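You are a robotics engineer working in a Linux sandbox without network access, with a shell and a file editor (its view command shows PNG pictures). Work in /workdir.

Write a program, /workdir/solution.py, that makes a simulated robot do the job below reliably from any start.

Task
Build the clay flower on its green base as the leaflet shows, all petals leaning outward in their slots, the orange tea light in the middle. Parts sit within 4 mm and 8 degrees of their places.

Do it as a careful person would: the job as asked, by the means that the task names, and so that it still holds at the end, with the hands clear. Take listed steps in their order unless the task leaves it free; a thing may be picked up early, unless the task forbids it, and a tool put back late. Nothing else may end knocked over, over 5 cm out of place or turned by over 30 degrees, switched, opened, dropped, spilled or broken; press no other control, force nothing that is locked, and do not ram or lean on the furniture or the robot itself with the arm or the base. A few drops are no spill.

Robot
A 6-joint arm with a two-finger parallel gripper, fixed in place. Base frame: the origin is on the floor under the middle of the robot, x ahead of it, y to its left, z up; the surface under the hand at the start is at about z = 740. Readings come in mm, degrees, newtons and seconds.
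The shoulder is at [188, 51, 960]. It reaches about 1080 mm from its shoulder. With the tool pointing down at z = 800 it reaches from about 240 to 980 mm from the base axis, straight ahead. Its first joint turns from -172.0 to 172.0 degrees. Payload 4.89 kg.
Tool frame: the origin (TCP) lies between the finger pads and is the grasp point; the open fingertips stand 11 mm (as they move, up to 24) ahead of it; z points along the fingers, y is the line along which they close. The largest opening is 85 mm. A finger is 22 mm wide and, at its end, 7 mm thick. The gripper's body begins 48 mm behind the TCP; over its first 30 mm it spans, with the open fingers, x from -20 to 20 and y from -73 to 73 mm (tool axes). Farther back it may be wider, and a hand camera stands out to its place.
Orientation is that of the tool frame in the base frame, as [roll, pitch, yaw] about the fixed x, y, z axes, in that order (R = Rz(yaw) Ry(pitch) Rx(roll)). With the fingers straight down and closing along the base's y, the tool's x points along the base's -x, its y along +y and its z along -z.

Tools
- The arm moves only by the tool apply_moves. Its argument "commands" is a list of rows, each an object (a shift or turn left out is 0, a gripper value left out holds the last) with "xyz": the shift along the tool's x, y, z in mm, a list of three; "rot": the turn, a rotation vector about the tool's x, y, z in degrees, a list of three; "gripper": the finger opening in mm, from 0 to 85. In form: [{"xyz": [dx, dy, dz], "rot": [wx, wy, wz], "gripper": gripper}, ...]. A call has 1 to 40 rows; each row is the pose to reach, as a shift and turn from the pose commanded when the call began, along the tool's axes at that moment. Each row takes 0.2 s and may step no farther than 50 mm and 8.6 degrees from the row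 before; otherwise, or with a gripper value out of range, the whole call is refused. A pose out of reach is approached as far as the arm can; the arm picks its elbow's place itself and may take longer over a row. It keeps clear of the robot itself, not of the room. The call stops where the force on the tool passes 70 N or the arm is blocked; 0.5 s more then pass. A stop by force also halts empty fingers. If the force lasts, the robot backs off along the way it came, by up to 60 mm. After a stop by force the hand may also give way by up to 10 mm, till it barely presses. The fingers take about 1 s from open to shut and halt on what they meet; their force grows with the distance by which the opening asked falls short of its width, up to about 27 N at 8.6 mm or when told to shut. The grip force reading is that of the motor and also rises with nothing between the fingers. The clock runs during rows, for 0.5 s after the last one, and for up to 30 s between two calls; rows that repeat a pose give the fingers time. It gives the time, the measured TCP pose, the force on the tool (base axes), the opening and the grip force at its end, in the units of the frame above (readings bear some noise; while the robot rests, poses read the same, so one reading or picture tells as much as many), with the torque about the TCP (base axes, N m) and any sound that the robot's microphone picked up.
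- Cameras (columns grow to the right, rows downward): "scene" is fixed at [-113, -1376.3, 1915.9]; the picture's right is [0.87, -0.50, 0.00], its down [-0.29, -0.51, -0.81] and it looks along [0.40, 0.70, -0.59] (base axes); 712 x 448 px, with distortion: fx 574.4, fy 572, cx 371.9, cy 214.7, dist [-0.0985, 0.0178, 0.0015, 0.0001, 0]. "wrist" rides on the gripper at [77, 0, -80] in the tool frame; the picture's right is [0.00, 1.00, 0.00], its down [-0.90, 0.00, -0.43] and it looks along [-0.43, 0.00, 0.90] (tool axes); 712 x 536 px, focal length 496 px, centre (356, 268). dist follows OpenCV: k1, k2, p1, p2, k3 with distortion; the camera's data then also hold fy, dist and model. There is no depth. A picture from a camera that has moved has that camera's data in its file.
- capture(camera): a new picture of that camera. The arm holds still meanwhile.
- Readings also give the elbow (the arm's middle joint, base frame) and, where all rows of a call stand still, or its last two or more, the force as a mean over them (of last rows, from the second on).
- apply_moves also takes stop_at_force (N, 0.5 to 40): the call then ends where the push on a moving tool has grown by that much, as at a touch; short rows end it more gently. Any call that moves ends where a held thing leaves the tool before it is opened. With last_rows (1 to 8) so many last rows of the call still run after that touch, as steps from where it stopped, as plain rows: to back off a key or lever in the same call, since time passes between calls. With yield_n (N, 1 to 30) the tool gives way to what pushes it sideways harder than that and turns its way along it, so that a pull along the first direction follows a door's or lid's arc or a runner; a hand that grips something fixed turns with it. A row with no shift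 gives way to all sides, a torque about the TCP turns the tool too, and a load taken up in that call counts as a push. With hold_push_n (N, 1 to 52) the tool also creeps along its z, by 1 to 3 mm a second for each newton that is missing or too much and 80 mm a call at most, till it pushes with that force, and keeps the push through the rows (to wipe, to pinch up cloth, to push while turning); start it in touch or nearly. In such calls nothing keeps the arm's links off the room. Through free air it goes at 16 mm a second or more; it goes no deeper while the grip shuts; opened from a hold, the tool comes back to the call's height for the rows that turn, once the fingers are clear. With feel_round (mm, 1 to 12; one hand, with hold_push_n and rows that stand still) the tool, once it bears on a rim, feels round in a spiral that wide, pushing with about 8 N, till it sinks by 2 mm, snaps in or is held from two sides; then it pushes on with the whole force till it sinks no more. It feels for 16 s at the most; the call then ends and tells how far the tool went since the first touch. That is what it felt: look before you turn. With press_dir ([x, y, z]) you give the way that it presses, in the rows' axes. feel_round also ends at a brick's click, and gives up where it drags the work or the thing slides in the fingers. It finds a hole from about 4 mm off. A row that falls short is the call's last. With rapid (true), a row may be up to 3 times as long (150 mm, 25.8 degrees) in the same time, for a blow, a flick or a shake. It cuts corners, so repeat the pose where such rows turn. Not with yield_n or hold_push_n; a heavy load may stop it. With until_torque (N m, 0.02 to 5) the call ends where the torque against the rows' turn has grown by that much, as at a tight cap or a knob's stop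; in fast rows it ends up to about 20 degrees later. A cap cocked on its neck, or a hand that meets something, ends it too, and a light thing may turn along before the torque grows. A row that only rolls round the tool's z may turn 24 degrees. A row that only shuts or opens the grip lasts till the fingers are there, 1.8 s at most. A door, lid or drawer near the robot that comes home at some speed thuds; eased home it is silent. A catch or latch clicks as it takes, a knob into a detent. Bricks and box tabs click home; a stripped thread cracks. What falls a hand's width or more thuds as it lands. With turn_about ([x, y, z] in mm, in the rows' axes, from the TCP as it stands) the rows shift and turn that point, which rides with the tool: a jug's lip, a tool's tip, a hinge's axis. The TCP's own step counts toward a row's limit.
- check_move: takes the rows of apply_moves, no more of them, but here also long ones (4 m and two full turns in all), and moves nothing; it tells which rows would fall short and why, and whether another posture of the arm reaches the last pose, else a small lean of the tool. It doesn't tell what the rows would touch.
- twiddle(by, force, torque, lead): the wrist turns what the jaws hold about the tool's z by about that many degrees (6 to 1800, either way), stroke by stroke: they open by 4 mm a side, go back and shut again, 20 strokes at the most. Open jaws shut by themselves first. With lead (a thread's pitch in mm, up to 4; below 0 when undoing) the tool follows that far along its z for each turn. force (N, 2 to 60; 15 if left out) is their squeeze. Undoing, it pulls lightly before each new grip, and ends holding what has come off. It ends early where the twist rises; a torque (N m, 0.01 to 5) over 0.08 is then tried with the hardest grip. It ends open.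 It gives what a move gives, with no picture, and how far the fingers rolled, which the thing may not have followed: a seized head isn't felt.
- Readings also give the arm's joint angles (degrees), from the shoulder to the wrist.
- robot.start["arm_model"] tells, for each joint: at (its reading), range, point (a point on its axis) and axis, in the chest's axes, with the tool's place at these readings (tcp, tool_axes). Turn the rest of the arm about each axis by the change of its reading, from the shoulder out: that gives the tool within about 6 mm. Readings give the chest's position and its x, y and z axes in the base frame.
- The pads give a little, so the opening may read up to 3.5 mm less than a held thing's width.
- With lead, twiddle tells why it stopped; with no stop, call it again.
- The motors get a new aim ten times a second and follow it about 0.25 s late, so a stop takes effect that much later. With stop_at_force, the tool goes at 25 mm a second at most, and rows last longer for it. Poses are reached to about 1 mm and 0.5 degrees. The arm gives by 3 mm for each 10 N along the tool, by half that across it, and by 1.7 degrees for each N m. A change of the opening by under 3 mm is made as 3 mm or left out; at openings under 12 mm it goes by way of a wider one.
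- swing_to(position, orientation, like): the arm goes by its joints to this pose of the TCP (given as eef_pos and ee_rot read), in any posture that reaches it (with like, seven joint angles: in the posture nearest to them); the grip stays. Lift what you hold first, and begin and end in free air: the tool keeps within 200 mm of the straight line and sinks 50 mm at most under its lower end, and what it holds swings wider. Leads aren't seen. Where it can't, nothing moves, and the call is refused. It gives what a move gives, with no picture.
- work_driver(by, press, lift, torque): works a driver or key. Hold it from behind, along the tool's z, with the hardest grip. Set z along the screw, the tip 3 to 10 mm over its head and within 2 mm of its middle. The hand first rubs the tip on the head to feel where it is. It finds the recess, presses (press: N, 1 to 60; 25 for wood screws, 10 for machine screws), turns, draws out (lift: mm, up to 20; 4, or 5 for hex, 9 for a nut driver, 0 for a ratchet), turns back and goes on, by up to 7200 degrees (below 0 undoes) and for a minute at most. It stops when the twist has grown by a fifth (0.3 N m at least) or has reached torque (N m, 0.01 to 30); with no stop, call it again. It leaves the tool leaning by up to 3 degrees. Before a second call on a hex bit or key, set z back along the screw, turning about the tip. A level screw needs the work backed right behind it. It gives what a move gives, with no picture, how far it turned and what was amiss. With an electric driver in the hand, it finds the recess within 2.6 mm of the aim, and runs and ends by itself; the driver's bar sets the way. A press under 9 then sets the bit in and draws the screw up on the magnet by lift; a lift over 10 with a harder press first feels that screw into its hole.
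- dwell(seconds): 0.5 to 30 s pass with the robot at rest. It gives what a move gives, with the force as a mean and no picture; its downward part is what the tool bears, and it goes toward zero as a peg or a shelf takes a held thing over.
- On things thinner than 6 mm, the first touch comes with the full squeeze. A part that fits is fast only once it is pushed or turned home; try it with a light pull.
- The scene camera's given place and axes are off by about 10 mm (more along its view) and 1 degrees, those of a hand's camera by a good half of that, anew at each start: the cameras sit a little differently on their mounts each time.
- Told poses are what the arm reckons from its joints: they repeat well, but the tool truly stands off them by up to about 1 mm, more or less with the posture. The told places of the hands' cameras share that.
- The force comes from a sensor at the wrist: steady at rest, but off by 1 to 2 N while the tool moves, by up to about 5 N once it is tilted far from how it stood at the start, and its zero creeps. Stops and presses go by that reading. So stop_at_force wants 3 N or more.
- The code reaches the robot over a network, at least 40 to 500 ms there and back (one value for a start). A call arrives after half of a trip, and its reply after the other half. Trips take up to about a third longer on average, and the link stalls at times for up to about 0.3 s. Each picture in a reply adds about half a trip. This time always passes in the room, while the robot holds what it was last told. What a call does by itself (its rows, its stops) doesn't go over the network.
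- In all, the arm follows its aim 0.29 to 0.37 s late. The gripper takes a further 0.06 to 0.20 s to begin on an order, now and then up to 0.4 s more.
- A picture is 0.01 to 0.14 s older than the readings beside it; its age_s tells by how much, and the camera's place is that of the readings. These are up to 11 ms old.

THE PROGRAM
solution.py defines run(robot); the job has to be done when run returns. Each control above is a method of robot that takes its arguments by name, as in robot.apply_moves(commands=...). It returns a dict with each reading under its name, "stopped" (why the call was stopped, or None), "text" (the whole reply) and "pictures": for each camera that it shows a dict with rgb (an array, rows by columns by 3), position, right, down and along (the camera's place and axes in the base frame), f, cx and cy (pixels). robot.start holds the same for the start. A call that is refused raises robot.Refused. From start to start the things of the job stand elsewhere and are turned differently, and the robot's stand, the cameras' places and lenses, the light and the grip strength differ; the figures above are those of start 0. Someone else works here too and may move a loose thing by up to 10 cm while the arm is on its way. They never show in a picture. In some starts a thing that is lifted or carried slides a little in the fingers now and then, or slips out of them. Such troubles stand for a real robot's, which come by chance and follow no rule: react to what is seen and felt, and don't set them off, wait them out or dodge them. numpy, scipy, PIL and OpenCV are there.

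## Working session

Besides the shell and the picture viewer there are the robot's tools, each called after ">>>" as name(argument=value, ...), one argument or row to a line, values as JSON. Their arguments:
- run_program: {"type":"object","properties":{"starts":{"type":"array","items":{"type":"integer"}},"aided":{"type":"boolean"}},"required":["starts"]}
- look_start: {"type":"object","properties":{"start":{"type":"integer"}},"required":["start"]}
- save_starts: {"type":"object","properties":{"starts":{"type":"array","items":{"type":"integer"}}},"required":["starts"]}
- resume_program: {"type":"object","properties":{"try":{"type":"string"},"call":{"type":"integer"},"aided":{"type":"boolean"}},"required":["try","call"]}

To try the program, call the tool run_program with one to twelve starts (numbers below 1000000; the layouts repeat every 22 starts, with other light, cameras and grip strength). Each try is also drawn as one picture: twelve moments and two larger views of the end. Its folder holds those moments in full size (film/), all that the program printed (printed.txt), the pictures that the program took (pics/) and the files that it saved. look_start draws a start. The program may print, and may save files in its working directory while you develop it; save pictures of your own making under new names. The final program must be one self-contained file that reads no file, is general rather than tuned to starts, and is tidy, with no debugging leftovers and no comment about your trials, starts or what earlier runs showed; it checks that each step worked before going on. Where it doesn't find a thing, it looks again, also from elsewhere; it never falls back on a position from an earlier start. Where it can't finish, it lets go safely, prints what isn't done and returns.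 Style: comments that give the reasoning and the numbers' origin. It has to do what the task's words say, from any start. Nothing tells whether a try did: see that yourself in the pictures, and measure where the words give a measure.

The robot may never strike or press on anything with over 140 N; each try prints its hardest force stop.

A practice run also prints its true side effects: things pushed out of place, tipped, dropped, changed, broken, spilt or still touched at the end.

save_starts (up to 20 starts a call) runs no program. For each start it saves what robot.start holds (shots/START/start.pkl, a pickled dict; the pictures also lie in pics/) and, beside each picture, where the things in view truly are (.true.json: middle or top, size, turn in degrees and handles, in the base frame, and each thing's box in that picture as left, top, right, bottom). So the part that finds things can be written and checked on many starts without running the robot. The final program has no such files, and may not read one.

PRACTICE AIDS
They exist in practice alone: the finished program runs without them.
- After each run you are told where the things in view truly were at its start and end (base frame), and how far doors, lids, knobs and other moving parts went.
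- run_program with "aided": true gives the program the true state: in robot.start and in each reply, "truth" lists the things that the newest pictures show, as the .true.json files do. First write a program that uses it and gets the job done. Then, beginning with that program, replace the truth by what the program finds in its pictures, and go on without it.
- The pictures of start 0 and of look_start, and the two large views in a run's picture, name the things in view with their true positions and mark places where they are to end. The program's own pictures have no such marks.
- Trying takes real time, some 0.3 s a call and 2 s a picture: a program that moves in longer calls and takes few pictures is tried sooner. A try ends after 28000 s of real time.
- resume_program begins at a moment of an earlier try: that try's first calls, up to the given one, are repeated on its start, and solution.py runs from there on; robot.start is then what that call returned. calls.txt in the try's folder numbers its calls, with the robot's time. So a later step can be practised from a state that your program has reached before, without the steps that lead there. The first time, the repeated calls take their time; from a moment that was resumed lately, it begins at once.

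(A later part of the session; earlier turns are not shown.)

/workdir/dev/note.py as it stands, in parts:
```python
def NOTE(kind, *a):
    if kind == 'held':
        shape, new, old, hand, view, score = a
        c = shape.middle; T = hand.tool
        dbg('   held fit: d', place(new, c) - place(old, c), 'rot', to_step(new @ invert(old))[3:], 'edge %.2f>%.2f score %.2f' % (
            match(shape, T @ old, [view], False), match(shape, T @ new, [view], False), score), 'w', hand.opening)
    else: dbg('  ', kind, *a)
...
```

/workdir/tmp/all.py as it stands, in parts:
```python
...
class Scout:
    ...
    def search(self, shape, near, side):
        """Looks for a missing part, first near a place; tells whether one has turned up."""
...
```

```bash
cd /workdir; cat src/d_sight.py
```

```text
# ---------------------------------------------------------------- pictures

def colours(rgb):
    """log(R/G), log(B/G) and log(G); the added 6 counts calm the grain in shadows."""
    logs = np.log(cv2.GaussianBlur(rgb.astype(np.float32), (0, 0), 0.8) + 6)
    return logs[..., 0] - logs[..., 1], logs[..., 2] - logs[..., 1], logs[..., 1]


def sample(image, pixels, beyond=0.0):
    return map_coordinates(image, np.moveaxis(pixels, -1, 0)[::-1], order=1, cval=beyond,
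                           output=np.float32)


def grown(mask, radius):
    size = 2 * int(radius) + 1
    kernel = cv2.getStructuringElement(cv2.MORPH_ELLIPSE, (size, size))
    return cv2.dilate(mask.astype(np.uint8), kernel) > 0


def solid(mask):
    """A mask without its holes, such as the drawings on a sheet of paper."""
    mask = cv2.morphologyEx(mask.view(np.uint8), cv2.MORPH_CLOSE, np.ones((5, 5)))
    contours, _ = cv2.findContours(mask, cv2.RETR_EXTERNAL, cv2.CHAIN_APPROX_SIMPLE)
    return cv2.drawContours(mask, contours, -1, 1, cv2.FILLED) > 0


def fill(mask, polygon):
    polygon = np.round(np.clip(polygon, -2e4, 2e4) * 16).astype(np.int32)
    cv2.fillConvexPoly(mask, cv2.convexHull(polygon), 1, shift=4)


def camera_pose(picture):
    return pose(np.transpose([picture[k] for k in ("right", "down", "along")]), picture["position"])


class Pinhole:
    """A camera at a pose whose axes are the picture's right, its down and the line of sight."""

    def __init__(self, frame, focal, centre, size):
        self.frame, self.focal, self.centre, self.size = frame, focal, np.array(centre), size

    def project(self, points):
        local = (points - self.frame[:3, 3]) @ self.frame[:3, :3]
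        return local[..., :2] / np.maximum(local[..., 2:], 1.0) * self.focal + self.centre

    def meet(self, pixel, height):
        """Where the ray through a pixel meets a level."""
        ray = self.frame[:3, :3] @ np.r_[(np.array(pixel) - self.centre) / self.focal, 1]
        return self.frame[:3, 3] + ray * (height - self.frame[2, 3]) / min(ray[2], -1e-3)

    def scale(self, point):
        """Pixels per mm at a point."""
        return self.focal / max((point - self.frame[:3, 3]) @ self.frame[:3, 2], 1.0)

    def cover(self, pieces, frame):
        """The pixels that convex pieces cover, as far as they are wholly ahead of the camera."""
        mask = np.zeros(self.size, np.uint8)
        for piece in pieces:
            points = place(frame, piece)
            if ((points - self.frame[:3, 3]) @ self.frame[:3, 2]).min() > 0:
                fill(mask, self.project(points))
        return mask > 0

    def outline(self, shape, frame, spacing=3.0):
        """Points of a thing that lie on its outline, and the outline's normals there."""
        pieces = [place(frame, piece) for piece in shape.pieces]
        flats = [self.project(piece) for piece in pieces]
        low = np.clip(np.vstack(flats).min(0) - 2, 0, self.size[::-1])
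        high = np.clip(np.vstack(flats).max(0) + 2, 0, self.size[::-1])
        # Drawn three times as fine, to tell the true outline from seams between the pieces.
        mask = np.zeros(((high - low)[::-1] * 3 + 1).astype(int), np.uint8)
        starts, ends = [], []
        for piece, flat in zip(pieces, flats):
            hull = cv2.convexHull(flat.astype(np.float32), returnPoints=False)[:, 0]
            fill(mask, (flat[hull] - low) * 3)
            starts.append(piece[hull])
            ends.append(piece[np.r_[hull[1:], hull[0]]])
        starts, ends = np.vstack(starts), np.vstack(ends)
        sides = self.project(ends) - self.project(starts)
        lengths = np.minimum(np.linalg.norm(sides, axis=1), 2000) + 1e-6
        reached = np.cumsum(lengths)
        marks = np.arange(0, reached[-1], spacing)
        side = np.searchsorted(reached, marks)
        share = (reached[side] - marks) / lengths[side]
        points = ends[side] + (starts - ends)[side] * share[:, None]
        normals = unit(sides[side] @ [[0, -1], [1, 0]] + 1e-9)
        outer = sample(mask, (self.project(points) + 0.6 * normals - low) * 3, beyond=1) < 0.5
        return points[outer], normals[outer]


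class Eye:
    """What is learnt about the wrist camera: its mount's error and the table's colour."""

    def __init__(self):
        self.error = np.eye(4)
        self.tints = []


class View(Pinhole):
    """A picture from the wrist camera."""

    def __init__(self, picture, tool, opening, eye):
        self.rgb, self.tool, self.opening, self.eye = picture["rgb"], tool, opening, eye
        self.told = camera_pose(picture)
        super().__init__(self.told @ eye.error, picture["f"], (picture["cx"], picture["cy"]),
                         self.rgb.shape[:2])
        self.channels = cv2.split(cv2.GaussianBlur(self.rgb.astype(np.float32), (0, 0), 0.6))
        self.masks = {}
        self.aim()

    def aim(self):
        """Applies the mount's error, as far as it is known."""
        self.frame = self.told @ self.eye.error
        self.clear = ~grown(self.cover(finger_pieces(self.opening), self.tool), 5)

    def tint(self):
        """The commonest colour, which is the table's in a view from high up."""
        return [np.median(plane[self.clear]) for plane in colours(self.rgb)[:2]]

    def mask(self, kind):
        """The pixels that have the colour of a kind of thing, or of the "table".

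        Colours are taken relative to the table's, so that shade, exposure and the camera's
        colour cast drop out. The bounds lie between the spreads measured for the kinds.
        """
        if not self.masks:
            red, blue, bright = colours(self.rgb)
            tint = np.median(self.eye.tints, axis=0).astype(np.float32)
            red, blue = red - tint[0], blue - tint[1]
            strength = np.hypot(red, blue)
            # White clay is only 0.09 bluer and 0.37 brighter than the table, whose own sheen
            # varies nearly as much, so it is compared with the table close by.
            plain = (strength < 0.075) & (bright > np.median(bright) - 0.9) & self.clear
            bluer, brighter = (plane - self.surround(plane, plain) for plane in (blue, bright))
            pale = (abs(red) < 0.13) & (blue > -0.05) & (blue < 0.45)
            deep_green = red < 0.2 * blue - 0.22
            self.masks.update({
                BASE: deep_green,
                RING: ~deep_green & (red < -0.08) & (blue < -0.06),
                SEAT: (red > 0.06) & (red < 0.2 - 0.12 * blue) & (blue < -0.4),
                LIGHT: (red > 0.35) & (blue < -0.36),
                SMALL: pale & (bluer + 0.2 * brighter > 0.07),
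                LARGE: (red > 0.2) & (blue > 0.1),
                BOARD: (red > 0.11) & (red < 0.42) & (blue < -0.1) & (blue > -0.7),
                LEAFLET: solid(pale & (cv2.blur(blue, (5, 5)) > 0.055) & (brighter > -0.7)),
                "table": (strength < 0.12) & (abs(brighter + 0.05) < 0.25)})
        return self.masks[kind]

    @staticmethod
    def surround(plane, chosen):
        """A smooth mean of the chosen pixels round each pixel."""
        weight = chosen[::8, ::8] + np.float32(1e-6)
        mean = (cv2.GaussianBlur(plane[::8, ::8] * weight, (0, 0), 7)
                / cv2.GaussianBlur(weight, (0, 0), 7))
        return cv2.resize(mean, plane.shape[::-1])

    def without(self, things):
        """The same view, blind to what these things cover."""
        view = copy.copy(self)
        view.masks, view.clear = self.masks, self.clear.copy()
        for thing in things:
            view.clear &= ~grown(self.cover(thing.shape.pieces, thing.frame), 5)
        return view

    def sees(self, points):
        return sample(self.clear.view(np.uint8), self.project(points)) > 0.5

    def edges(self, pixels, normals, reach, kind=None):
        """How far out along the normals the nearest clear edges lie, and how clear they are.

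        With a kind, an edge is where its colour ends; without, any change of colour is one.
        """
        steps = np.arange(-reach - 2, reach + 2.1, 0.5)
        beside = np.array([-1.2, 0, 1.2])[:, None, None, None] * (normals[:, None, ::-1] * (1, -1))
        spots = pixels[:, None] + normals[:, None] * steps[:, None] + beside
        if kind:
            profile = sample(self.mask(kind).view(np.uint8), spots).mean(0)
            change = profile[:, :-8] + profile[:, 2:-6] - profile[:, 6:-2] - profile[:, 8:]
            change /= 2
        else:
            profile = np.array([sample(plane, spots).mean(0) for plane in self.channels])
            change = np.linalg.norm(profile[..., 3:-5] - profile[..., 5:-3], axis=0)
            change /= 0.12 * profile.mean(axis=(0, 2))[:, None] + 4  # 1 is a plain edge
        steps = steps[4:-4]
        peak = (change[:, 1:-1] >= change[:, :-2]) & (change[:, 1:-1] >= change[:, 2:])
        worth = peak * np.sqrt(np.maximum(change[:, 1:-1], 0)) * (1.5 - abs(steps[1:-1]) / reach)
        rows, best = np.arange(len(pixels)), worth.argmax(1) + 1
        before, top, after = (change[rows, best + k] for k in (-1, 0, 1))
        bend = np.minimum(before - 2 * top + after, -1e-6)
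        return (steps[best] + np.clip((before - after) / bend / 4, -0.25, 0.25),
                np.clip(top, 0, 1) * peak[rows, best - 1])


# ---------------------------------------------------------------- fitting shapes to pictures

# How far a fit may stray from its first guess: shifts along and turns about x, y and z.
ON_TABLE = np.array([30, 30, 0.02, 0.02, 0.02, 20])
ANYHOW = np.array([30, 30, 4, 15, 15, 20])
SHIFTED = np.array([2, 2, 0.02, 0.02, 0.02, 0.02])
SEATED = np.array([1, 1, 1, 2, 1, 1])  # the play of a part in its place
IN_HAND = np.array([3, 0.3, 3, 1, 5, 5])  # between the pads, a part can slide, swing and roll
LEVEL = np.cos(np.radians(15))  # a thing tipped by less may well lie plainly on the table
# The reach of each round's search for edges in pixels, and whether it goes by the colour mask.
WIDELY = [(45, True), (25, True), (12, True)]
ROUGH = [(12, True), (8, True), (5, True), (3, True)]
FINE = [(2.5, False), (2, False), (2, False)]
EDGES = [(9, False), (6, False), (4, False)] + FINE


def visible_edges(shape, frame, view, with_marks):
    points, normals = view.outline(shape, frame)
    if with_marks and shape.marks:
        marks, ways = place(frame, shape.marks[0]), shape.marks[1] @ frame[:3, :3].T
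        along = view.project(marks + np.cross(ways, frame[:3, 2])) - view.project(marks)
        points = np.vstack([points, marks])
        normals = np.vstack([normals, unit(along @ [[0, -1], [1, 0]] + 1e-9)])
    seen = view.sees(points)
    return points[seen], normals[seen]


def refine(shape, frame, views, slack, rounds, pivot=None, calibrate=False):
    """Moves a thing till its edges lie on those in the views (Gauss-Newton, robust weights).

    slack is given in the frame pivot, or else in upright axes through the thing's middle. With
    calibrate, the error of the camera's mount is fitted too.
    """
    pivot = shift(*place(frame, shape.middle)) if pivot is None else pivot
    first, moved, axes = invert(pivot) @ frame, np.zeros(12), pivot[:3, :3]
    eye = views[0].eye
    mount = eye.error
    # The mount is said to be off by some 5 mm (more along the view) and half a degree.
    slack = np.r_[slack, (5, 5, 15, 0.7, 0.7, 0.7) if calibrate else np.full(6, 1e-6)]
    for reach, by_colour in rounds:
        slopes, gaps, weights = [np.zeros((0, 12))], [[]], [[]]
        for view in views:
            points, normals = visible_edges(shape, frame, view, not by_colour)
            if len(points) == 0:
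                continue
            gap, clarity = view.edges(view.project(points), normals, reach,
                                      shape if by_colour else None)
            local = place(invert(view.frame), points)
            pull = np.c_[normals, -(normals * local[:, :2]).sum(1) / local[:, 2]]
            pull *= view.focal / local[:, 2:]
            push = pull @ view.frame[:3, :3].T
            lever = np.cross(points - place(pivot, moved[:3]), push)
            slopes.append(np.c_[push @ axes, np.radians(lever @ axes),
                                -pull, -np.radians(np.cross(local, pull))])
            gaps.append(gap)
            weights.append(clarity)
        slopes, gaps, weights = np.vstack(slopes), np.concatenate(gaps), np.concatenate(weights)
        step = np.zeros(12)
        for width in reach, reach / 2, reach / 3, reach / 3:
            # Neighbouring edge points err alike, so each counts for a fifth.
            weight = weights / (1 + ((gaps - slopes @ step) / width) ** 2) ** 2 / 5
            step = np.linalg.solve((slopes.T * weight) @ slopes + np.diag(slack ** -2.0),
                                   (slopes.T * weight) @ gaps - moved / slack ** 2)
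        moved += step
        frame = pivot @ from_step(moved[:6]) @ first
        if calibrate:
            eye.error = mount @ from_step(moved[6:])
            for view in views:
                view.aim()
    return frame


def flatness(shape, frame):
    """The cosine of the angle by which a thing is tipped from the way it lies on a bare table."""
    return frame[2, :3] @ shape.rest[2, :3]


def match(shape, frame, views, by_colour=True):
    """How well a pose agrees with the views, from 0 to 1.

    It is the share of the outline that lies on edges. By colour, the thing's colour must also
    fill the outline and not run on beyond it.
    """
    hits, filled = [], []
    for view in views:
        points, normals = visible_edges(shape, frame, view, not by_colour)
        if len(points) > 10:
            # The told place of the camera errs by about 1 mm, differently in each posture.
            pixels, play = view.project(points), min(1.5 * view.scale(points[0]), 4)
            gap, clarity = view.edges(pixels, normals, round(play) + 1)
            pull = normals.T * clarity
            pixels += np.linalg.solve(pull @ normals + np.eye(2), pull @ gap)
            gap, clarity = view.edges(pixels, normals, 3)
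            hit = np.minimum(2 * clarity, 1) / (1 + (gap / 1.5) ** 2)
            if by_colour:
                hit *= 1 - sample(view.mask(shape).view(np.uint8), pixels + 3 * normals)
                filled.append(view.mask(shape)[view.cover(shape.pieces, frame) & view.clear])
            hits.append(hit)
    if not hits:
        return 0.0
    # Steep faces of white clay are lit by the table and take its colour, so they may lack their
    # own. Only close views from two sides can do without it; in others, glints would pass too.
    close = len(hits) > 1 and all(view.scale(frame[:3, 3]) > 1.6 for view in views)
    weight = max(flatness(shape, frame) ** 2, 0.2) if shape is SMALL and close else 1
    fill_share = np.concatenate(filled).mean() if filled else 1
    return np.concatenate(hits).mean() * fill_share ** (weight / 2)


@functools.cache
def probes(shape):
    """For each attitude and turn: the pose, and points just within and just outside the thing."""
    above = Pinhole(shift(z=TABLE + 1e4) @ DOWN, 1e6 / shape.size, (100, 100), (200, 200))
    poses, within, outside = [], [], []
    for attitude in shape.attitudes:
        frame = shape.on_table(attitude)
        points, normals = above.outline(shape, frame, spacing=1)
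        chosen = np.linspace(0, len(points) - 1, 36).astype(int)
        ways = np.c_[normals[chosen], np.zeros(36)] @ DOWN[:3, :3] * shape.size / 25
        core = place(frame, shape.skin[np.linspace(0, len(shape.skin) - 1, 12).astype(int)])
        period = shape.period if attitude is shape.attitudes[0] else 360
        for angle in range(0, max(period, 1), 4 if shape.size > 200 else 12):
            poses.append(turn("z", angle) @ frame)
            within.append(place(turn("z", angle), np.vstack([points[chosen] - ways, core])))
            outside.append(place(turn("z", angle), points[chosen] + 1.3 * ways))
    return np.array(poses), np.array(within), np.array(outside)


def guesses(shape, views, spot, level):
    """Scored poses near a spot at which the thing's colour fills its outline and ends there.

    Each view votes on a grid of places, +1 where it shows the colour and -1 where it doesn't.
    """
    poses, within, outside = probes(shape)
    cell = shape.size / 32
    counts = 69, 69, int((max(within[..., 2].max(), outside[..., 2].max()) - TABLE) / cell) + 2
    corner = np.array([spot[0] - 34 * cell, spot[1] - 34 * cell, TABLE + level])
    grid = np.moveaxis(np.indices(counts), 0, -1) * cell + corner
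    votes = sum(sample(np.int8(view.clear) * (2 * np.int8(view.mask(shape)) - 1),
                       view.project(grid)) for view in views).ravel() / len(views)
    strides = np.array([counts[1] * counts[2], counts[2], 1])
    shifts = block(range(-12, 13, 2), range(-12, 13, 2), (0,))
    offsets = ((shifts + (34, 34, 0)) @ strides).astype(int)
    scores = 0
    for points, sign in (within, 0.5), (outside, -0.5):
        cells = np.round((points - TABLE * UP) / cell).astype(int) @ strides
        scores += sign * np.array([votes[row + offsets[:, None]].mean(1) for row in cells])
    return [(row.max(), shift(*spot[:2], level) @ shift(*shifts[row.argmax()] * cell) @ frame)
            for row, frame in zip(scores, poses)]


def turned_to_slots(shape, frame, views):
    """Turns a round thing till its slots lie on the sharpest changes of brightness."""
    slopes = [np.hypot(*np.gradient(view.channels[1])) * view.clear for view in views]
    return max((frame @ turn("z", angle) for angle in np.arange(-36, 36, 1.0)),
               key=lambda turned: sum(
                   np.sqrt(sample(slope, view.project(place(turned, shape.marks[0])))).sum()
                   for slope, view in zip(slopes, views)))


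def fit_slotted(shape, frame, views):
    """Fits a round thing closely; gives the match and the pose.

    One edge of a slot's chamfer is easily taken for the other, so it is tried at several turns.
    """
    frame = refine(shape, frame, views, ON_TABLE, EDGES)
    fits = [refine(shape, frame @ turn("z", angle), views, ON_TABLE, FINE)
            for angle in (0, -1.5, 1.5, -3, 3)]
    return max(((match(shape, fit, views, False), fit) for fit in fits), key=lambda fit: fit[0])


def settle(shape, frame, views):
    """Fits a loose thing from a guess; gives the match and the pose.

    Most things lie plainly on the table, so any other pose has to match clearly better.
    """
    fits = []
    if len(shape.attitudes) > 1:
        tipped = [refine(shape, frame, views, ANYHOW, ROUGH + FINE)]
        if shape is SMALL and flatness(shape, tipped[0]) < LEVEL:  # its colour may mislead
            tipped += [refine(shape, start, views, ANYHOW, EDGES) for start in (frame, tipped[0])]
        for fit in tipped:
            afloat = abs(place(fit, shape.corners)[:, 2].min() - TABLE) > 4
            fits.append((match(shape, fit, views) - 0.04 - 0.05 * afloat, fit))
        frame = tipped[0]
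    if flatness(shape, frame) > LEVEL:
        level = turn("z", bearing(frame[:3, 0])) @ shape.rest
        frame = shape.on_table(level, place(frame, shape.middle))
        frame = refine(shape, frame, views, ON_TABLE, ROUGH)
        if shape.marks:
            frame = turned_to_slots(shape, frame, views)
        frame = refine(shape, frame, views, ON_TABLE, FINE)
        fits.append((match(shape, frame, views), frame))
    return max(fits, key=lambda fit: fit[0])


def locate(shape, views, spot):
    """Fits a thing of unknown pose near a spot; gives the match and the pose."""
    scored = guesses(shape, views, spot, 0)
    plain = [guess for guess in scored if np.allclose(guess[1][2, :3], shape.rest[2, :3])]
    tried = [max(plain, key=lambda guess: guess[0])[1]]
    if len(shape.attitudes) > 1:
        scored += guesses(shape, views, spot, 20)  # on top of a board or of the base
        scored.sort(key=lambda guess: -guess[0])
        for score, frame in scored[:150]:
            unlike = [apart(frame, other)[1] if shape.period
                      else angle_between(frame[:3, 2], other[:3, 2]) for other in tried]
            if len(tried) < 6 and score > 0.3 and min(unlike) > 25:
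                tried.append(frame)
    return max((settle(shape, frame, views) for frame in tried), key=lambda fit: fit[0])


def fit_in_hand(shape, held, view):
    """The match and the pose in the tool frame of a part that may have slid in the fingers."""
    # The pads touch the part along two lines; pivot lies between them, with z along them.
    along = unit(held[:3, :3] @ shape.grain * (1, 0, 1))
    pinch = shape.pinches[0]
    pivot = view.tool @ pose(np.c_[np.cross((0, 1, 0), along), (0, 1, 0), along],
                             place(held, (pinch.one + pinch.other) / 2))
    # It goes by edges alone: held up, a part is in its own shade, or before others of its colour.
    shape, fits = Shape(shape.name, shape.body, marks=shape.marks), []
    slides = itertools.product((0, -5, 5), (0, -5, 5), (0, -10, 10, -20, 20), (0, -8, 8))
    for x, z, swing, roll in sorted(slides, key=lambda slide: np.linalg.norm(slide[:3])):
        slid = pivot @ shift(x, 0, z) @ turn("y", swing) @ turn("z", roll)
        frame = refine(shape, slid @ invert(pivot) @ view.tool @ held, [view], IN_HAND, EDGES,
                       pose(pivot[:3, :3], slid[:3, 3]))
        score = match(shape, frame, [view], False) - 0.002 * np.linalg.norm([x, z, swing, roll / 2])
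        fits.append((score, invert(view.tool) @ frame))
        if len(fits) == 3 and max(fit[0] for fit in fits) > 0.8:
            break
    return max(fits, key=lambda fit: fit[0])
```

```bash
cd /workdir; cat src/e_world.py src/i_scout.py
```

```text
# ---------------------------------------------------------------- what is known of the table

# A right fit matches with 0.65 to 0.9. Below that, a patch may still be a part that lies in
# shade, and is kept for a closer look.
SURE, POSSIBLE = 0.66, 0.3
IN_PLACE = 0.6  # in the flower, a part matches with 0.75 or more, and an empty place with 0.5

# The kit lies within 760 mm of its base, and may be moved by 100. Beyond is other people's work.
WORKPLACE = 860

# The leaflet's paper and drawings have the parts' colours, so they are left out of the pictures:
# the sheet and the foot that lies behind it, 4 mm larger than life, in tiles that the camera may
# pass between.
PAPER = [block((x, x + 53.5), (-3, 4), (z, z + 51)) for x in np.arange(-214, 214, 53.5)
         for z in range(-3, 303, 51)]
PAPER += [place(invert(LEAFLET.rest), block((x, x + 53.5), (0, 194), (0, 2)))
          for x in np.arange(-214, 214, 53.5)]


class Thing:
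    def __init__(self, shape, frame, score=1.0):
        self.shape, self.frame, self.score = shape, frame, score
        self.seat = None  # once built in: its pose on the base

    @property
    def middle(self):
        return place(self.frame, self.shape.middle)

    def shown_by(self, views, share=0.6):
        """The views that show this share of a thing, or a quarter as much of a base or board."""
        points = place(self.frame, self.shape.skin[::40])
        share /= 4 if self.shape in (BASE, BOARD) else 1
        return [view for view in views if view.sees(points).mean() > share]


def seated(shape, seat):
    """A part's pose once it is let go: a petal leans out by the 5 degrees that its slot allows."""
    return seat @ shift(z=6) @ turn("x", -5) @ shift(z=-6) if shape in (SMALL, LARGE) else seat


class World:
    def __init__(self):
        self.things = []
        self.clutter = []  # for each unknown thing, points on its top
        self.ground = np.zeros((0, 2))  # corners of the area in which things have been seen
        # Half planes a x + b y + c < 0: where the table is known to be, and where the wrist may go.
        self.tabletop = self.fence = np.zeros((0, 3))
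        self.play = np.eye(4)  # how the ring is off its place, in the base's frame

    @property
    def base(self):
        return self.every(BASE)[0]

    @property
    def flower(self):
        """The parts that are built onto the base."""
        return [thing for thing in self.things if thing.seat is not None]

    def every(self, shape):
        return [thing for thing in self.things if thing.shape is shape]

    def loose(self, shape):
        return [thing for thing in self.every(shape) if thing.seat is None]

    def sure(self, shape):
        return [thing for thing in self.loose(shape) if thing.score > SURE]

    def built(self, shape):
        return [thing for thing in self.every(shape) if thing.seat is not None]

    def lacking(self):
        """The kinds of which the flower still lacks a part, in the leaflet's order."""
        return [shape for shape in PARTS if len(self.built(shape)) < shape.count]

    def near(self, shape, spot, reach):
        return [thing for thing in self.every(shape) if np.linalg.norm(thing.middle - spot) < reach]

    def replace(self, olds, new):
        self.things = [thing for thing in self.things if thing not in olds] + [new]

    def build_in(self, shape, seat):
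        part = Thing(shape, seated(shape, seat))
        part.seat = invert(self.base.frame) @ part.frame
        self.things.append(part)

    def explained(self, view, things):
        """The pixels that these things cover, as far as they are sure."""
        mask = np.zeros(view.size, bool)
        for thing in things:
            if thing.score > SURE:
                mask |= view.cover(thing.shape.pieces, thing.frame)
        return mask

    def update(self, views):
        """Fits the loose things in view anew, forgets parts that are gone, adds new ones."""
        for view, leaflet in itertools.product(views, self.every(LEAFLET)):
            view.clear &= ~grown(view.cover(PAPER, leaflet.frame), 3)
        for shape in (BOARD,) + PARTS:
            for thing in self.loose(shape):
                if not thing.shown_by(views, 0.9):
                    continue
                score, frame = settle(shape, thing.frame, thing.shown_by(views))
                if score > SURE:
                    thing.score, thing.frame = score, frame
                elif shape is BOARD:
                    self.add_board(thing.middle, thing.shown_by(views))
                else:
                    self.things.remove(thing)
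            self.discover(shape, views)
            for thing in self.sure(shape):  # while half hidden, it may have passed for clutter
                self.clutter = [tops for tops in self.clutter
                                if np.linalg.norm((tops.mean(0) - thing.middle)[:2]) > 35]

    def discover(self, shape, views):
        """Fits a shape to each patch of its colour that no known thing accounts for."""
        tried = []
        for spot in self.patches(shape, views, self.every(shape)):
            known = [place(thing.frame, shape.skin) for thing in self.every(shape)
                     if thing.score > SURE]
            if any(np.linalg.norm(points - spot, axis=-1).min() < 12 for points in known + tried):
                continue
            tried.append(spot)
            showing = Thing(shape, shape.on_table(shape.rest, spot)).shown_by(views)
            if showing and np.linalg.norm(spot - self.base.middle) < WORKPLACE:
                if shape is BOARD:
                    self.add_board(spot, showing)
                else:
                    self.add_part(shape, spot, showing)

    def add_part(self, shape, spot, views):
        score, frame = locate(shape, views, spot)
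        new = Thing(shape, frame, score)
        if not new.shown_by(views, 0.9):  # a piece of an outline fits too many things
            new.score = min(score, 0.5)
        same = self.near(shape, new.middle, shape.size / 4)
        if new.score > max([POSSIBLE] + [old.score for old in same]):
            self.replace(same, new)

    def add_board(self, spot, views):
        """A board seen in part fits in many places, so it has to beat any that it overlaps."""
        score, frame = locate(BOARD, views, spot)
        new = Thing(BOARD, frame)
        same = self.near(BOARD, new.middle, 200)
        if (score > max([0.5] + [match(BOARD, old.frame, views) + 0.1 for old in same])
                and new.shown_by(views, 0.9)):
            self.replace(same, new)

    def patches(self, shape, views, hidden):
        """The middles of patches of a shape's colour beside some things, the fattest first."""
        width = np.ptp(shape.corners[:, 0 if shape.period == 360 else 1])
        circle = disc((shape.size * 0.7, 0))
        spots = []
        for view in views:
            mask = view.mask(shape) & view.clear & ~self.explained(view, hidden)
            mask = cv2.morphologyEx(mask.view(np.uint8), cv2.MORPH_CLOSE, np.ones((3, 3)))
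            depth = cv2.distanceTransform(np.pad(mask, 1), cv2.DIST_L2, 5)[1:-1, 1:-1]
            ground = view.mask("table") | view.mask(BOARD) | view.mask(BASE) | view.mask(RING)
            for _ in range(8):
                _, peak, _, pixel = cv2.minMaxLoc(depth)
                cv2.circle(depth, pixel, int(peak * 1.8) + 1, 0, -1)
                spot = view.meet(pixel, TABLE + 12)
                fatness = 2 * peak / view.scale(spot) / width
                around = sample(ground.view(np.uint8), view.project(spot + circle), beyond=0.3)
                # A petal on its side shows a sixth of its width; the arm reaches 1100 mm.
                if (0.16 < fatness < 1.5 and around.mean() > 0.35
                        and np.linalg.norm((spot - SHOULDER)[:2]) < 1130):
                    spots.append((fatness, spot))
        return [spot for _, spot in sorted(spots, key=lambda pair: -pair[0])]

    def find_leaflet(self, views, base):
        """Of the sheets in view, the flower's own leaflet is the one near the base."""
        sheets = []
        for view in views:
            paper = (view.mask(LEAFLET) & view.clear).view(np.uint8)
            _, _, boxes, middles = cv2.connectedComponentsWithStats(paper)
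            for box, middle in zip(boxes[1:], middles[1:]):
                spot = view.meet(middle, TABLE + 100)
                if box[cv2.CC_STAT_AREA] > 5000 and np.linalg.norm(spot - base) < 650:
                    score, frame = locate(LEAFLET, views, spot)
                    # A single edge, such as the table's, would fit a sheet that is hardly in view.
                    if score > POSSIBLE and Thing(LEAFLET, frame).shown_by(views, 0.6):
                        sheets.append((score - np.linalg.norm(frame[:3, 3] - base) / 1000, frame))
        if sheets:
            frame = max(sheets, key=lambda sheet: sheet[0])[1]
            self.replace(self.every(LEAFLET), Thing(LEAFLET, frame))

    def find_clutter(self, views, others):
        """Bounds other things, such as pots, by how high their outlines let them rise."""
        patches, filled = [], []
        for view in views + others:
            odd = ~view.mask("table") & ~grown(self.explained(view, self.things), 12) & view.clear
            odd = grown(~grown(~odd, 3), 8)  # without specks and lines, and joined up
            mask = np.zeros(view.size, np.uint8)
            for contour in cv2.findContours(odd.view(np.uint8), cv2.RETR_EXTERNAL,
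                                            cv2.CHAIN_APPROX_SIMPLE)[0]:
                pixels = contour[:, 0]
                # What runs out of the picture is floor or wall; what is small is shadow.
                whole = pixels.min() > 0 and np.all(pixels.max(0) + 1 < view.size[::-1])
                if whole and cv2.contourArea(contour) > 1500:
                    fill(mask, pixels)
                    patches += [[view.meet(pixel, TABLE) for pixel in pixels]] * (view in views)
            filled.append(mask | ~view.mask("table") | ~view.clear)
        for corners in patches:
            low, high = np.min(corners, axis=0), np.max(corners, axis=0)
            xs, ys = (np.arange(low[k], min(high[k], low[k] + 300), 4) for k in (0, 1))
            columns = block(xs, ys, TABLE + np.arange(5, 150, 10)).reshape(-1, 15, 3)
            solid = np.all([sample(mask, view.project(columns), beyond=1) > 0.5
                            for mask, view in zip(filled, views + others)], axis=0)
            heights = 10 * np.cumprod(solid, axis=1).sum(1)
            if heights.max() > 20:
                self.clutter.append((columns[:, 0] + np.outer(heights, UP))[heights > 0])

    def mark_out(self):
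        """Fences the room, whose walls don't show well, by the things that stand in it.

        Walls stood 220 mm or more from the things of the job and from the leaflet's foot, and
        the wrist is 60 mm in radius. So it may go 140 mm beyond them.
        """
        points = np.vstack([place(thing.frame, thing.shape.corners) for thing in self.things
                            if thing.score > SURE])
        hull = ConvexHull(np.vstack([self.ground, points[points[:, 2] < TABLE + 40, :2]]))
        self.ground, self.tabletop = hull.points[hull.vertices], hull.equations
        points = np.vstack([self.ground, disc((300, 0))[::5, :2]])
        self.fence = ConvexHull((points[:, None] + disc((140, 0))[::5, :2]).reshape(-1, 2)).equations
        for leaflet in self.every(LEAFLET):  # it stands along the back wall
            back = heading(bearing(leaflet.frame[:3, 0]) + 90)[:2]
            self.fence = np.vstack([self.fence, np.r_[back, -back @ leaflet.frame[:2, 3] - 140]])

    def seats(self, shape):
        """The poses in which the next part of a kind may sit in the flower."""
        base = self.base.frame
        if shape is RING:  # keyed to the peg, with its slots between the base's
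            return [base @ shift(z=21) @ turn("z", angle) for angle in range(36, 360, 72)]
        if shape in (SEAT, LIGHT):
            height = 42 if shape is SEAT else 57.5
            return [base @ shift(z=height) @ turn("z", angle) for angle in range(0, 360, 30)]
        slots = ([self.built(RING)[0].frame @ slot for slot in slot_frames(34, 0)] if shape is SMALL
                 else [base @ slot for slot in slot_frames(59, 7)])
        return [slot for slot in slots
                if all(apart(slot, petal.frame)[0] > 15 for petal in self.built(shape))]

    def joined(self, parts):
        """The base and some parts on it, as one shape in the base's frame."""
        pieces = [place(part.seat, piece) for part in parts for piece in part.shape.pieces]
        slots = [invert(self.base.frame) @ seat @ shift(z=14) for seat in self.seats(LARGE)]
        return Shape("flower", BASE.pieces + pieces, period=72, marks=slot_edges(slots))

    def outer(self, frame, views):
        """The base with its large petals, and views blind to the ring and all that it bears.

        The ring has 4 degrees of play on its peg, so it would mislead a fit of the base.
        """
        inner = [Thing(part.shape, frame @ part.seat) for part in self.flower
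                 if part.shape is not LARGE]
        return self.joined(self.built(LARGE)), [view.without(inner) for view in views]

    def flower_guesses(self, views):
        """Where the flower was, and then where green patches say that it may be now."""
        old, whole = self.base.frame, self.joined(self.flower)
        yield old
        for spot in self.patches(BASE, views, [])[:4]:
            found = locate(BASE, views, spot)[1]
            # Of the turns that look alike, the least is the likeliest.
            yield max((found @ turn("z", angle) for angle in range(0, 360, 4)), key=lambda turned:
                      match(whole, turned, views, False) - apart(turned, old)[1] / 4000)

    def fit_flower(self, views):
        """Fits the flower and the ring in it anew; tells whether the views show them."""
        for guess in self.flower_guesses(views):
            outer, masked = self.outer(guess, views)
            score, frame = fit_slotted(outer, guess, masked)
            NOTE("base", to_step(invert(self.base.frame) @ frame)[[0, 1, 5]], "%.2f" % score)
            if score > 0.55:  # 0.3 by chance, 0.7 and more if right
                break
        else:
            return False
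        if self.built(RING) and self.seats(SMALL):
            ring, *others = (Thing(part.shape, frame @ part.seat) for part in self.flower)
            score, fitted = fit_slotted(RING, ring.frame, [view.without(others) for view in views])
            NOTE("ring", to_step(invert(ring.frame) @ fitted)[[0, 1, 5]], "%.2f" % score)
            if score > 0.7:
                self.play = invert(frame) @ fitted @ invert(ring.frame) @ frame
        # Two views err by up to 1 mm, so the surer first measure stands while they agree with it.
        # At the outer slots a degree makes a millimetre.
        if sum(apart(frame, self.base.frame)) > 1.2:
            self.base.frame = frame
            for part in self.flower:
                part.frame = frame @ part.seat
        return True

    def evidence(self, shape, frame, views):
        """How well the views bear out a part within 4 mm and 8 degrees of a pose in the flower."""
        middle = place(frame, shape.middle)
        others = [other for other in self.flower if apart(other.frame, frame)[0] > 5]
        views = [view.without([other for other in others
                               if view.scale(other.middle) > view.scale(middle)])
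                 for view in views]
        fitted = refine(shape, frame, views, SEATED, EDGES[1:], frame @ shift(*shape.middle))
        off = np.linalg.norm(place(fitted, shape.middle) - middle), apart(fitted, frame)[1]
        self.debug = off
        return match(shape, fitted, views, shape is not SMALL) * (off[0] < 4 and off[1] < 8)


# ---------------------------------------------------------------- looking round

def base_in_scene(picture):
    """A rough place of the base: the fattest deep green patch that the scene camera shows."""
    red, blue, _ = colours(picture["rgb"])
    green = (red < np.median(red) - 0.42) & (blue < np.median(blue) - 0.15)  # it has 0.57, 0.37
    depth = cv2.distanceTransform(solid(green).view(np.uint8), cv2.DIST_L2, 5)
    camera = Pinhole(camera_pose(picture), picture["f"], (picture["cx"], picture["cy"]), green.shape)
    return camera.meet(cv2.minMaxLoc(depth)[3], TABLE + 20)


def polar(azimuth, radius, height=0.0):
    """A place over the table, seen from the arm's first joint."""
    return grounded(SHOULDER) + radius * heading(azimuth) + height * UP


class Scout:
    """Keeps the world up to date by looking."""

    def __init__(self, hand, world):
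        self.hand, self.world = hand, world
        self.cells = []  # the middles of the patches of table that one picture covers

    def go(self, goal, opening=WIDE):
        self.hand.travel(Space.airy(self.world), goal, opening)

    def look_from(self, tools):
        space, views = Space(self.world, 10), []
        tools = [tool for tool in tools if space.room(tool, *self.hand.bulk) > 20]
        while tools:  # the nearest first
            tools.sort(key=lambda tool: -abs(joints_for(tool) - self.hand.joints).max())
            with contextlib.suppress(Bumped):  # a picture from short of the pose is of use too
                self.go(tools.pop())
            views.append(self.hand.look().without(self.hand.carried))
        return views

    def look_round(self, target, distance, side):
        space = Space(self.world, 10)
        return self.look_from(space.viewpoints(target, distance, side, self.hand.bulk))

    def look_at(self, target, distance, side=0):
        """Takes two pictures of a place, and enters what they show."""
        views = self.look_round(target, distance, side)
        self.world.update(views)
        return views

    def find_base(self):
        """Looks where the scene camera shows the base, and else to both sides of the hand."""
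        seen = base_in_scene(self.hand.robot.start["pictures"]["scene"])
        spots = [seen] if 350 < np.linalg.norm((seen - SHOULDER)[:2]) < 900 else []
        spots += [polar(outward(self.hand.tool[:3, 3]) + swing, 620) for swing in (0, -40, 40)]
        for spot in spots:
            for view in self.look_from([view_pose(spot, 480, outward(spot), 15)]):
                self.hand.eye.tints = [view.tint()]
                for patch in self.world.patches(BASE, [view], []):
                    score, frame = locate(BASE, [view], patch)
                    if score > POSSIBLE:
                        self.world.things.append(Thing(BASE, frame))
                        return
        raise Stuck("the green base can't be found")

    def calibrate(self):
        """Fits the error of the camera's mount to views of the base from far, near and askew."""
        for _ in range(3):
            middle, azimuth = self.world.base.middle, outward(self.world.base.middle)
            aside = 110 * heading(azimuth + 90)
            views = self.look_from([
                view_pose(middle + offset, distance, azimuth + swing, slant)
                for offset, distance, swing, slant in [
                    (0, 450, 0, 10), (aside, 330, 0, 10), (-aside, 330, 0, 10),
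                    (0, 220, 90, 15), (0, 220, -90, 15), (0, 240, 0, 45)]])
            frame = refine(BASE, self.world.base.frame, views, ON_TABLE, WIDELY, calibrate=True)
            frame = max((frame @ turn("z", angle) for angle in range(0, 72, 6)),
                        key=lambda turned: match(BASE, turned, views))
            frame = refine(BASE, frame, views, ON_TABLE, ROUGH, calibrate=True)
            frame = turned_to_slots(BASE, frame, views)
            self.world.base.frame = refine(BASE, frame, views, ON_TABLE, FINE * 2, calibrate=True)
            if min(match(BASE, self.world.base.frame, [view]) for view in views) > 0.55:
                return
            self.hand.eye.error = np.eye(4)  # the base was moved between the pictures
            self.world.things.remove(self.world.base)
            self.find_base()
        raise Stuck("the pictures of the base don't agree")

    def survey(self):
        """Finds the base, the leaflet, the parts and whatever else stands among them."""
        self.find_base()
        azimuth, swings = outward(self.world.base.middle), (-32, 0, 32)
        # All these poses are over the height of the leaflet, the tallest thing.
        above = self.look_from([view_pose(polar(azimuth + swing, radius), 520, azimuth + swing, slant)
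                                for swing in swings for radius, slant in ((460, 8), (820, 25))])
        ahead = self.look_from([view_pose(polar(azimuth + swing, 960, 120), 590, azimuth + swing, 48)
                                for swing in swings])
        self.hand.eye.tints = [view.tint() for view in above]
        self.world.find_leaflet(ahead + above, self.world.base.middle)
        self.calibrate()
        for view in above + ahead:
            view.aim()
        self.world.find_leaflet(ahead + above, self.world.base.middle)
        self.world.update(above)
        self.world.find_clutter(above, ahead)
        self.world.mark_out()
        self.cells = [polar(azimuth + swing, radius) for swing in swings for radius in (460, 820)]
        # The work may reach farther to one side of the base than those pictures do.
        for swing, radius in itertools.product((-64, 64, -96, 96), (460, 820)):
            cell = polar(azimuth + swing, radius)
            if any(np.linalg.norm(thing.middle - cell) < 330 for thing in self.world.things
                   if thing.score > SURE and thing.shape is not LEAFLET):
                self.cells.append(cell)
                self.world.find_clutter(self.look_at(cell, 500), above + ahead)
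                self.world.mark_out()

    def search(self, shape, near, side):
        """Looks for a missing part, first near a place; tells whether one has turned up."""
        known = len(self.world.sure(shape))
        for cell in [near] + sorted(self.cells, key=lambda cell: np.linalg.norm(cell - near)):
            self.look_at(cell, 420, side)
            if len(self.world.sure(shape)) > known:
                return True
        return False

    def measure(self, part, side):
        """Looks closely at a part; gives the part that lies there now, or None."""
        world, shape, spot = self.world, part.shape, part.middle
        views = self.look_at(spot, 230, side)
        if part in world.things and not part.shown_by(views, 0.9):
            world.things.remove(part)  # out of reach, so not a part of this job
        part = max((part for part in world.near(shape, spot, 25) if part.seat is None),
                   key=lambda part: part.score, default=None)
        # A doubtful part takes more views, and so does a tipped one, which may lie in many ways.
        if part and part.score < (0.78 if flatness(shape, part.frame) < LEVEL else SURE):
            views = part.shown_by(views + self.look_round(spot, 230, side + 120))
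            if views:
                part.score, part.frame = max(settle(shape, part.frame, views),
                                             locate(shape, views, part.middle), key=lambda fit: fit[0])
        return part

    def inspect(self):
        """Measures the flower anew; a part that no views show in its place is loose again."""
        world = self.world
        # The ring is hidden under the other parts, and can't leave its peg without them.
        doubted = [part for part in world.flower if part.shape is not RING] or world.flower
        found = None
        for distance, side in (280, 0), (420, 60), (280, -60):
            views = self.look_round(world.base.middle + 20 * UP, distance, side)
            if world.fit_flower(views):
                found = views
                NOTE("parts", *["%s %.2f/%.1f/%.0f" % (part.shape.name[:2], world.evidence(part.shape, part.frame, views), *world.debug) for part in doubted])
                doubted = [part for part in doubted
                           if world.evidence(part.shape, part.frame, views) < IN_PLACE]
                if not doubted:
                    return views
                NOTE("ALERT doubt", len(doubted))
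        if found is None:
            raise Stuck("the flower can't be found")
        for part in doubted:
            part.seat, part.score = None, POSSIBLE
        return found
```

```bash
cd /workdir; cat > dev/final.sh <<'E'
cd /workdir
cat src/*.py | grep -v '^ *NOTE(' | grep -v 'self.debug = ' > tmp/final.py
python dev/lint.py tmp/final.py
E
cat > dev/lint.py <<'E'
import ast,sys,re,collections
s=open(sys.argv[1]).read(); L=s.split('\n'); T=ast.parse(s)
for n,l in enumerate(L,1):
    if len(l)>100: print('long',n,len(l),l.strip()[:70])
    if l!=l.rstrip(): print('trail',n)
if '\n\n\n\n' in s: print('3 blank lines')
if re.search(r'NOTE|dbg|debug|truth',s): print('leftover')
words=collections.Counter(re.findall(r'[A-Za-z_]\w*',s))
for node in ast.walk(T):
    if isinstance(node,(ast.FunctionDef,ast.ClassDef)) and words[node.name]<2 and node.name not in('run','__init__'): print('unused',node.name)
    if isinstance(node,ast.FunctionDef):
        st={x.id for x in ast.walk(node) if isinstance(x,ast.Name) and isinstance(x.ctx,ast.Store)}|{a.arg for a in node.args.args}|{x.name for x in ast.walk(node) if isinstance(x,ast.ExceptHandler) and x.name}
        ld={x.id for x in ast.walk(node) if isinstance(x,ast.Name) and isinstance(x.ctx,ast.Load)}
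        if st-ld-{'_','self'}: print('unused local',node.name,st-ld-{'_','self'})
        if not ast.get_docstring(node) and node.end_lineno-node.lineno>5: print('no doc',node.name,node.end_lineno-node.lineno)
for node in T.body:
    for x in ast.walk(node) if isinstance(node,(ast.Assign,ast.Import,ast.ImportFrom)) else ():
        nm=x.id if isinstance(x,ast.Name) and isinstance(x.ctx,ast.Store) else (x.asname or x.name) if isinstance(x,ast.alias) else None
        if nm and words[nm]<2: print('unused global',nm)
print(len(L),'lines')
E
sh dev/final.sh
```

```text
long 302 102 disc((17.7, 15), (17.7, 31))], period=72, marks=slot_edges(slot_frames
long 995 101 self.fence = ConvexHull((points[:, None] + disc((140, 0))[::5, :2]).re
long 1207 102 pair[0][0] + pair[1][0] + (max(0, 40 - angle_between(pair[0][1], pair[
long 1352 102 self.roomy.room(tool @ shift(z=-back), grip.opening) for back in (0, 3
long 1551 101 camera = Pinhole(camera_pose(picture), picture["f"], (picture["cx"], p
long 1633 102 above = self.look_from([view_pose(polar(azimuth + swing, radius), 520,
long 1635 101 ahead = self.look_from([view_pose(polar(azimuth + swing, 960, 120), 59
long 1678 103 locate(shape, views, part.middle), key=lambda fit: fit[0])
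3 blank lines
no doc visible_edges 8
no doc __init__ 15
no doc __init__ 7
no doc __init__ 6
no doc add_part 7
no doc __init__ 10
no doc cover 7
no doc look_from 8
unused local build {'trouble'}
1941 lines
```

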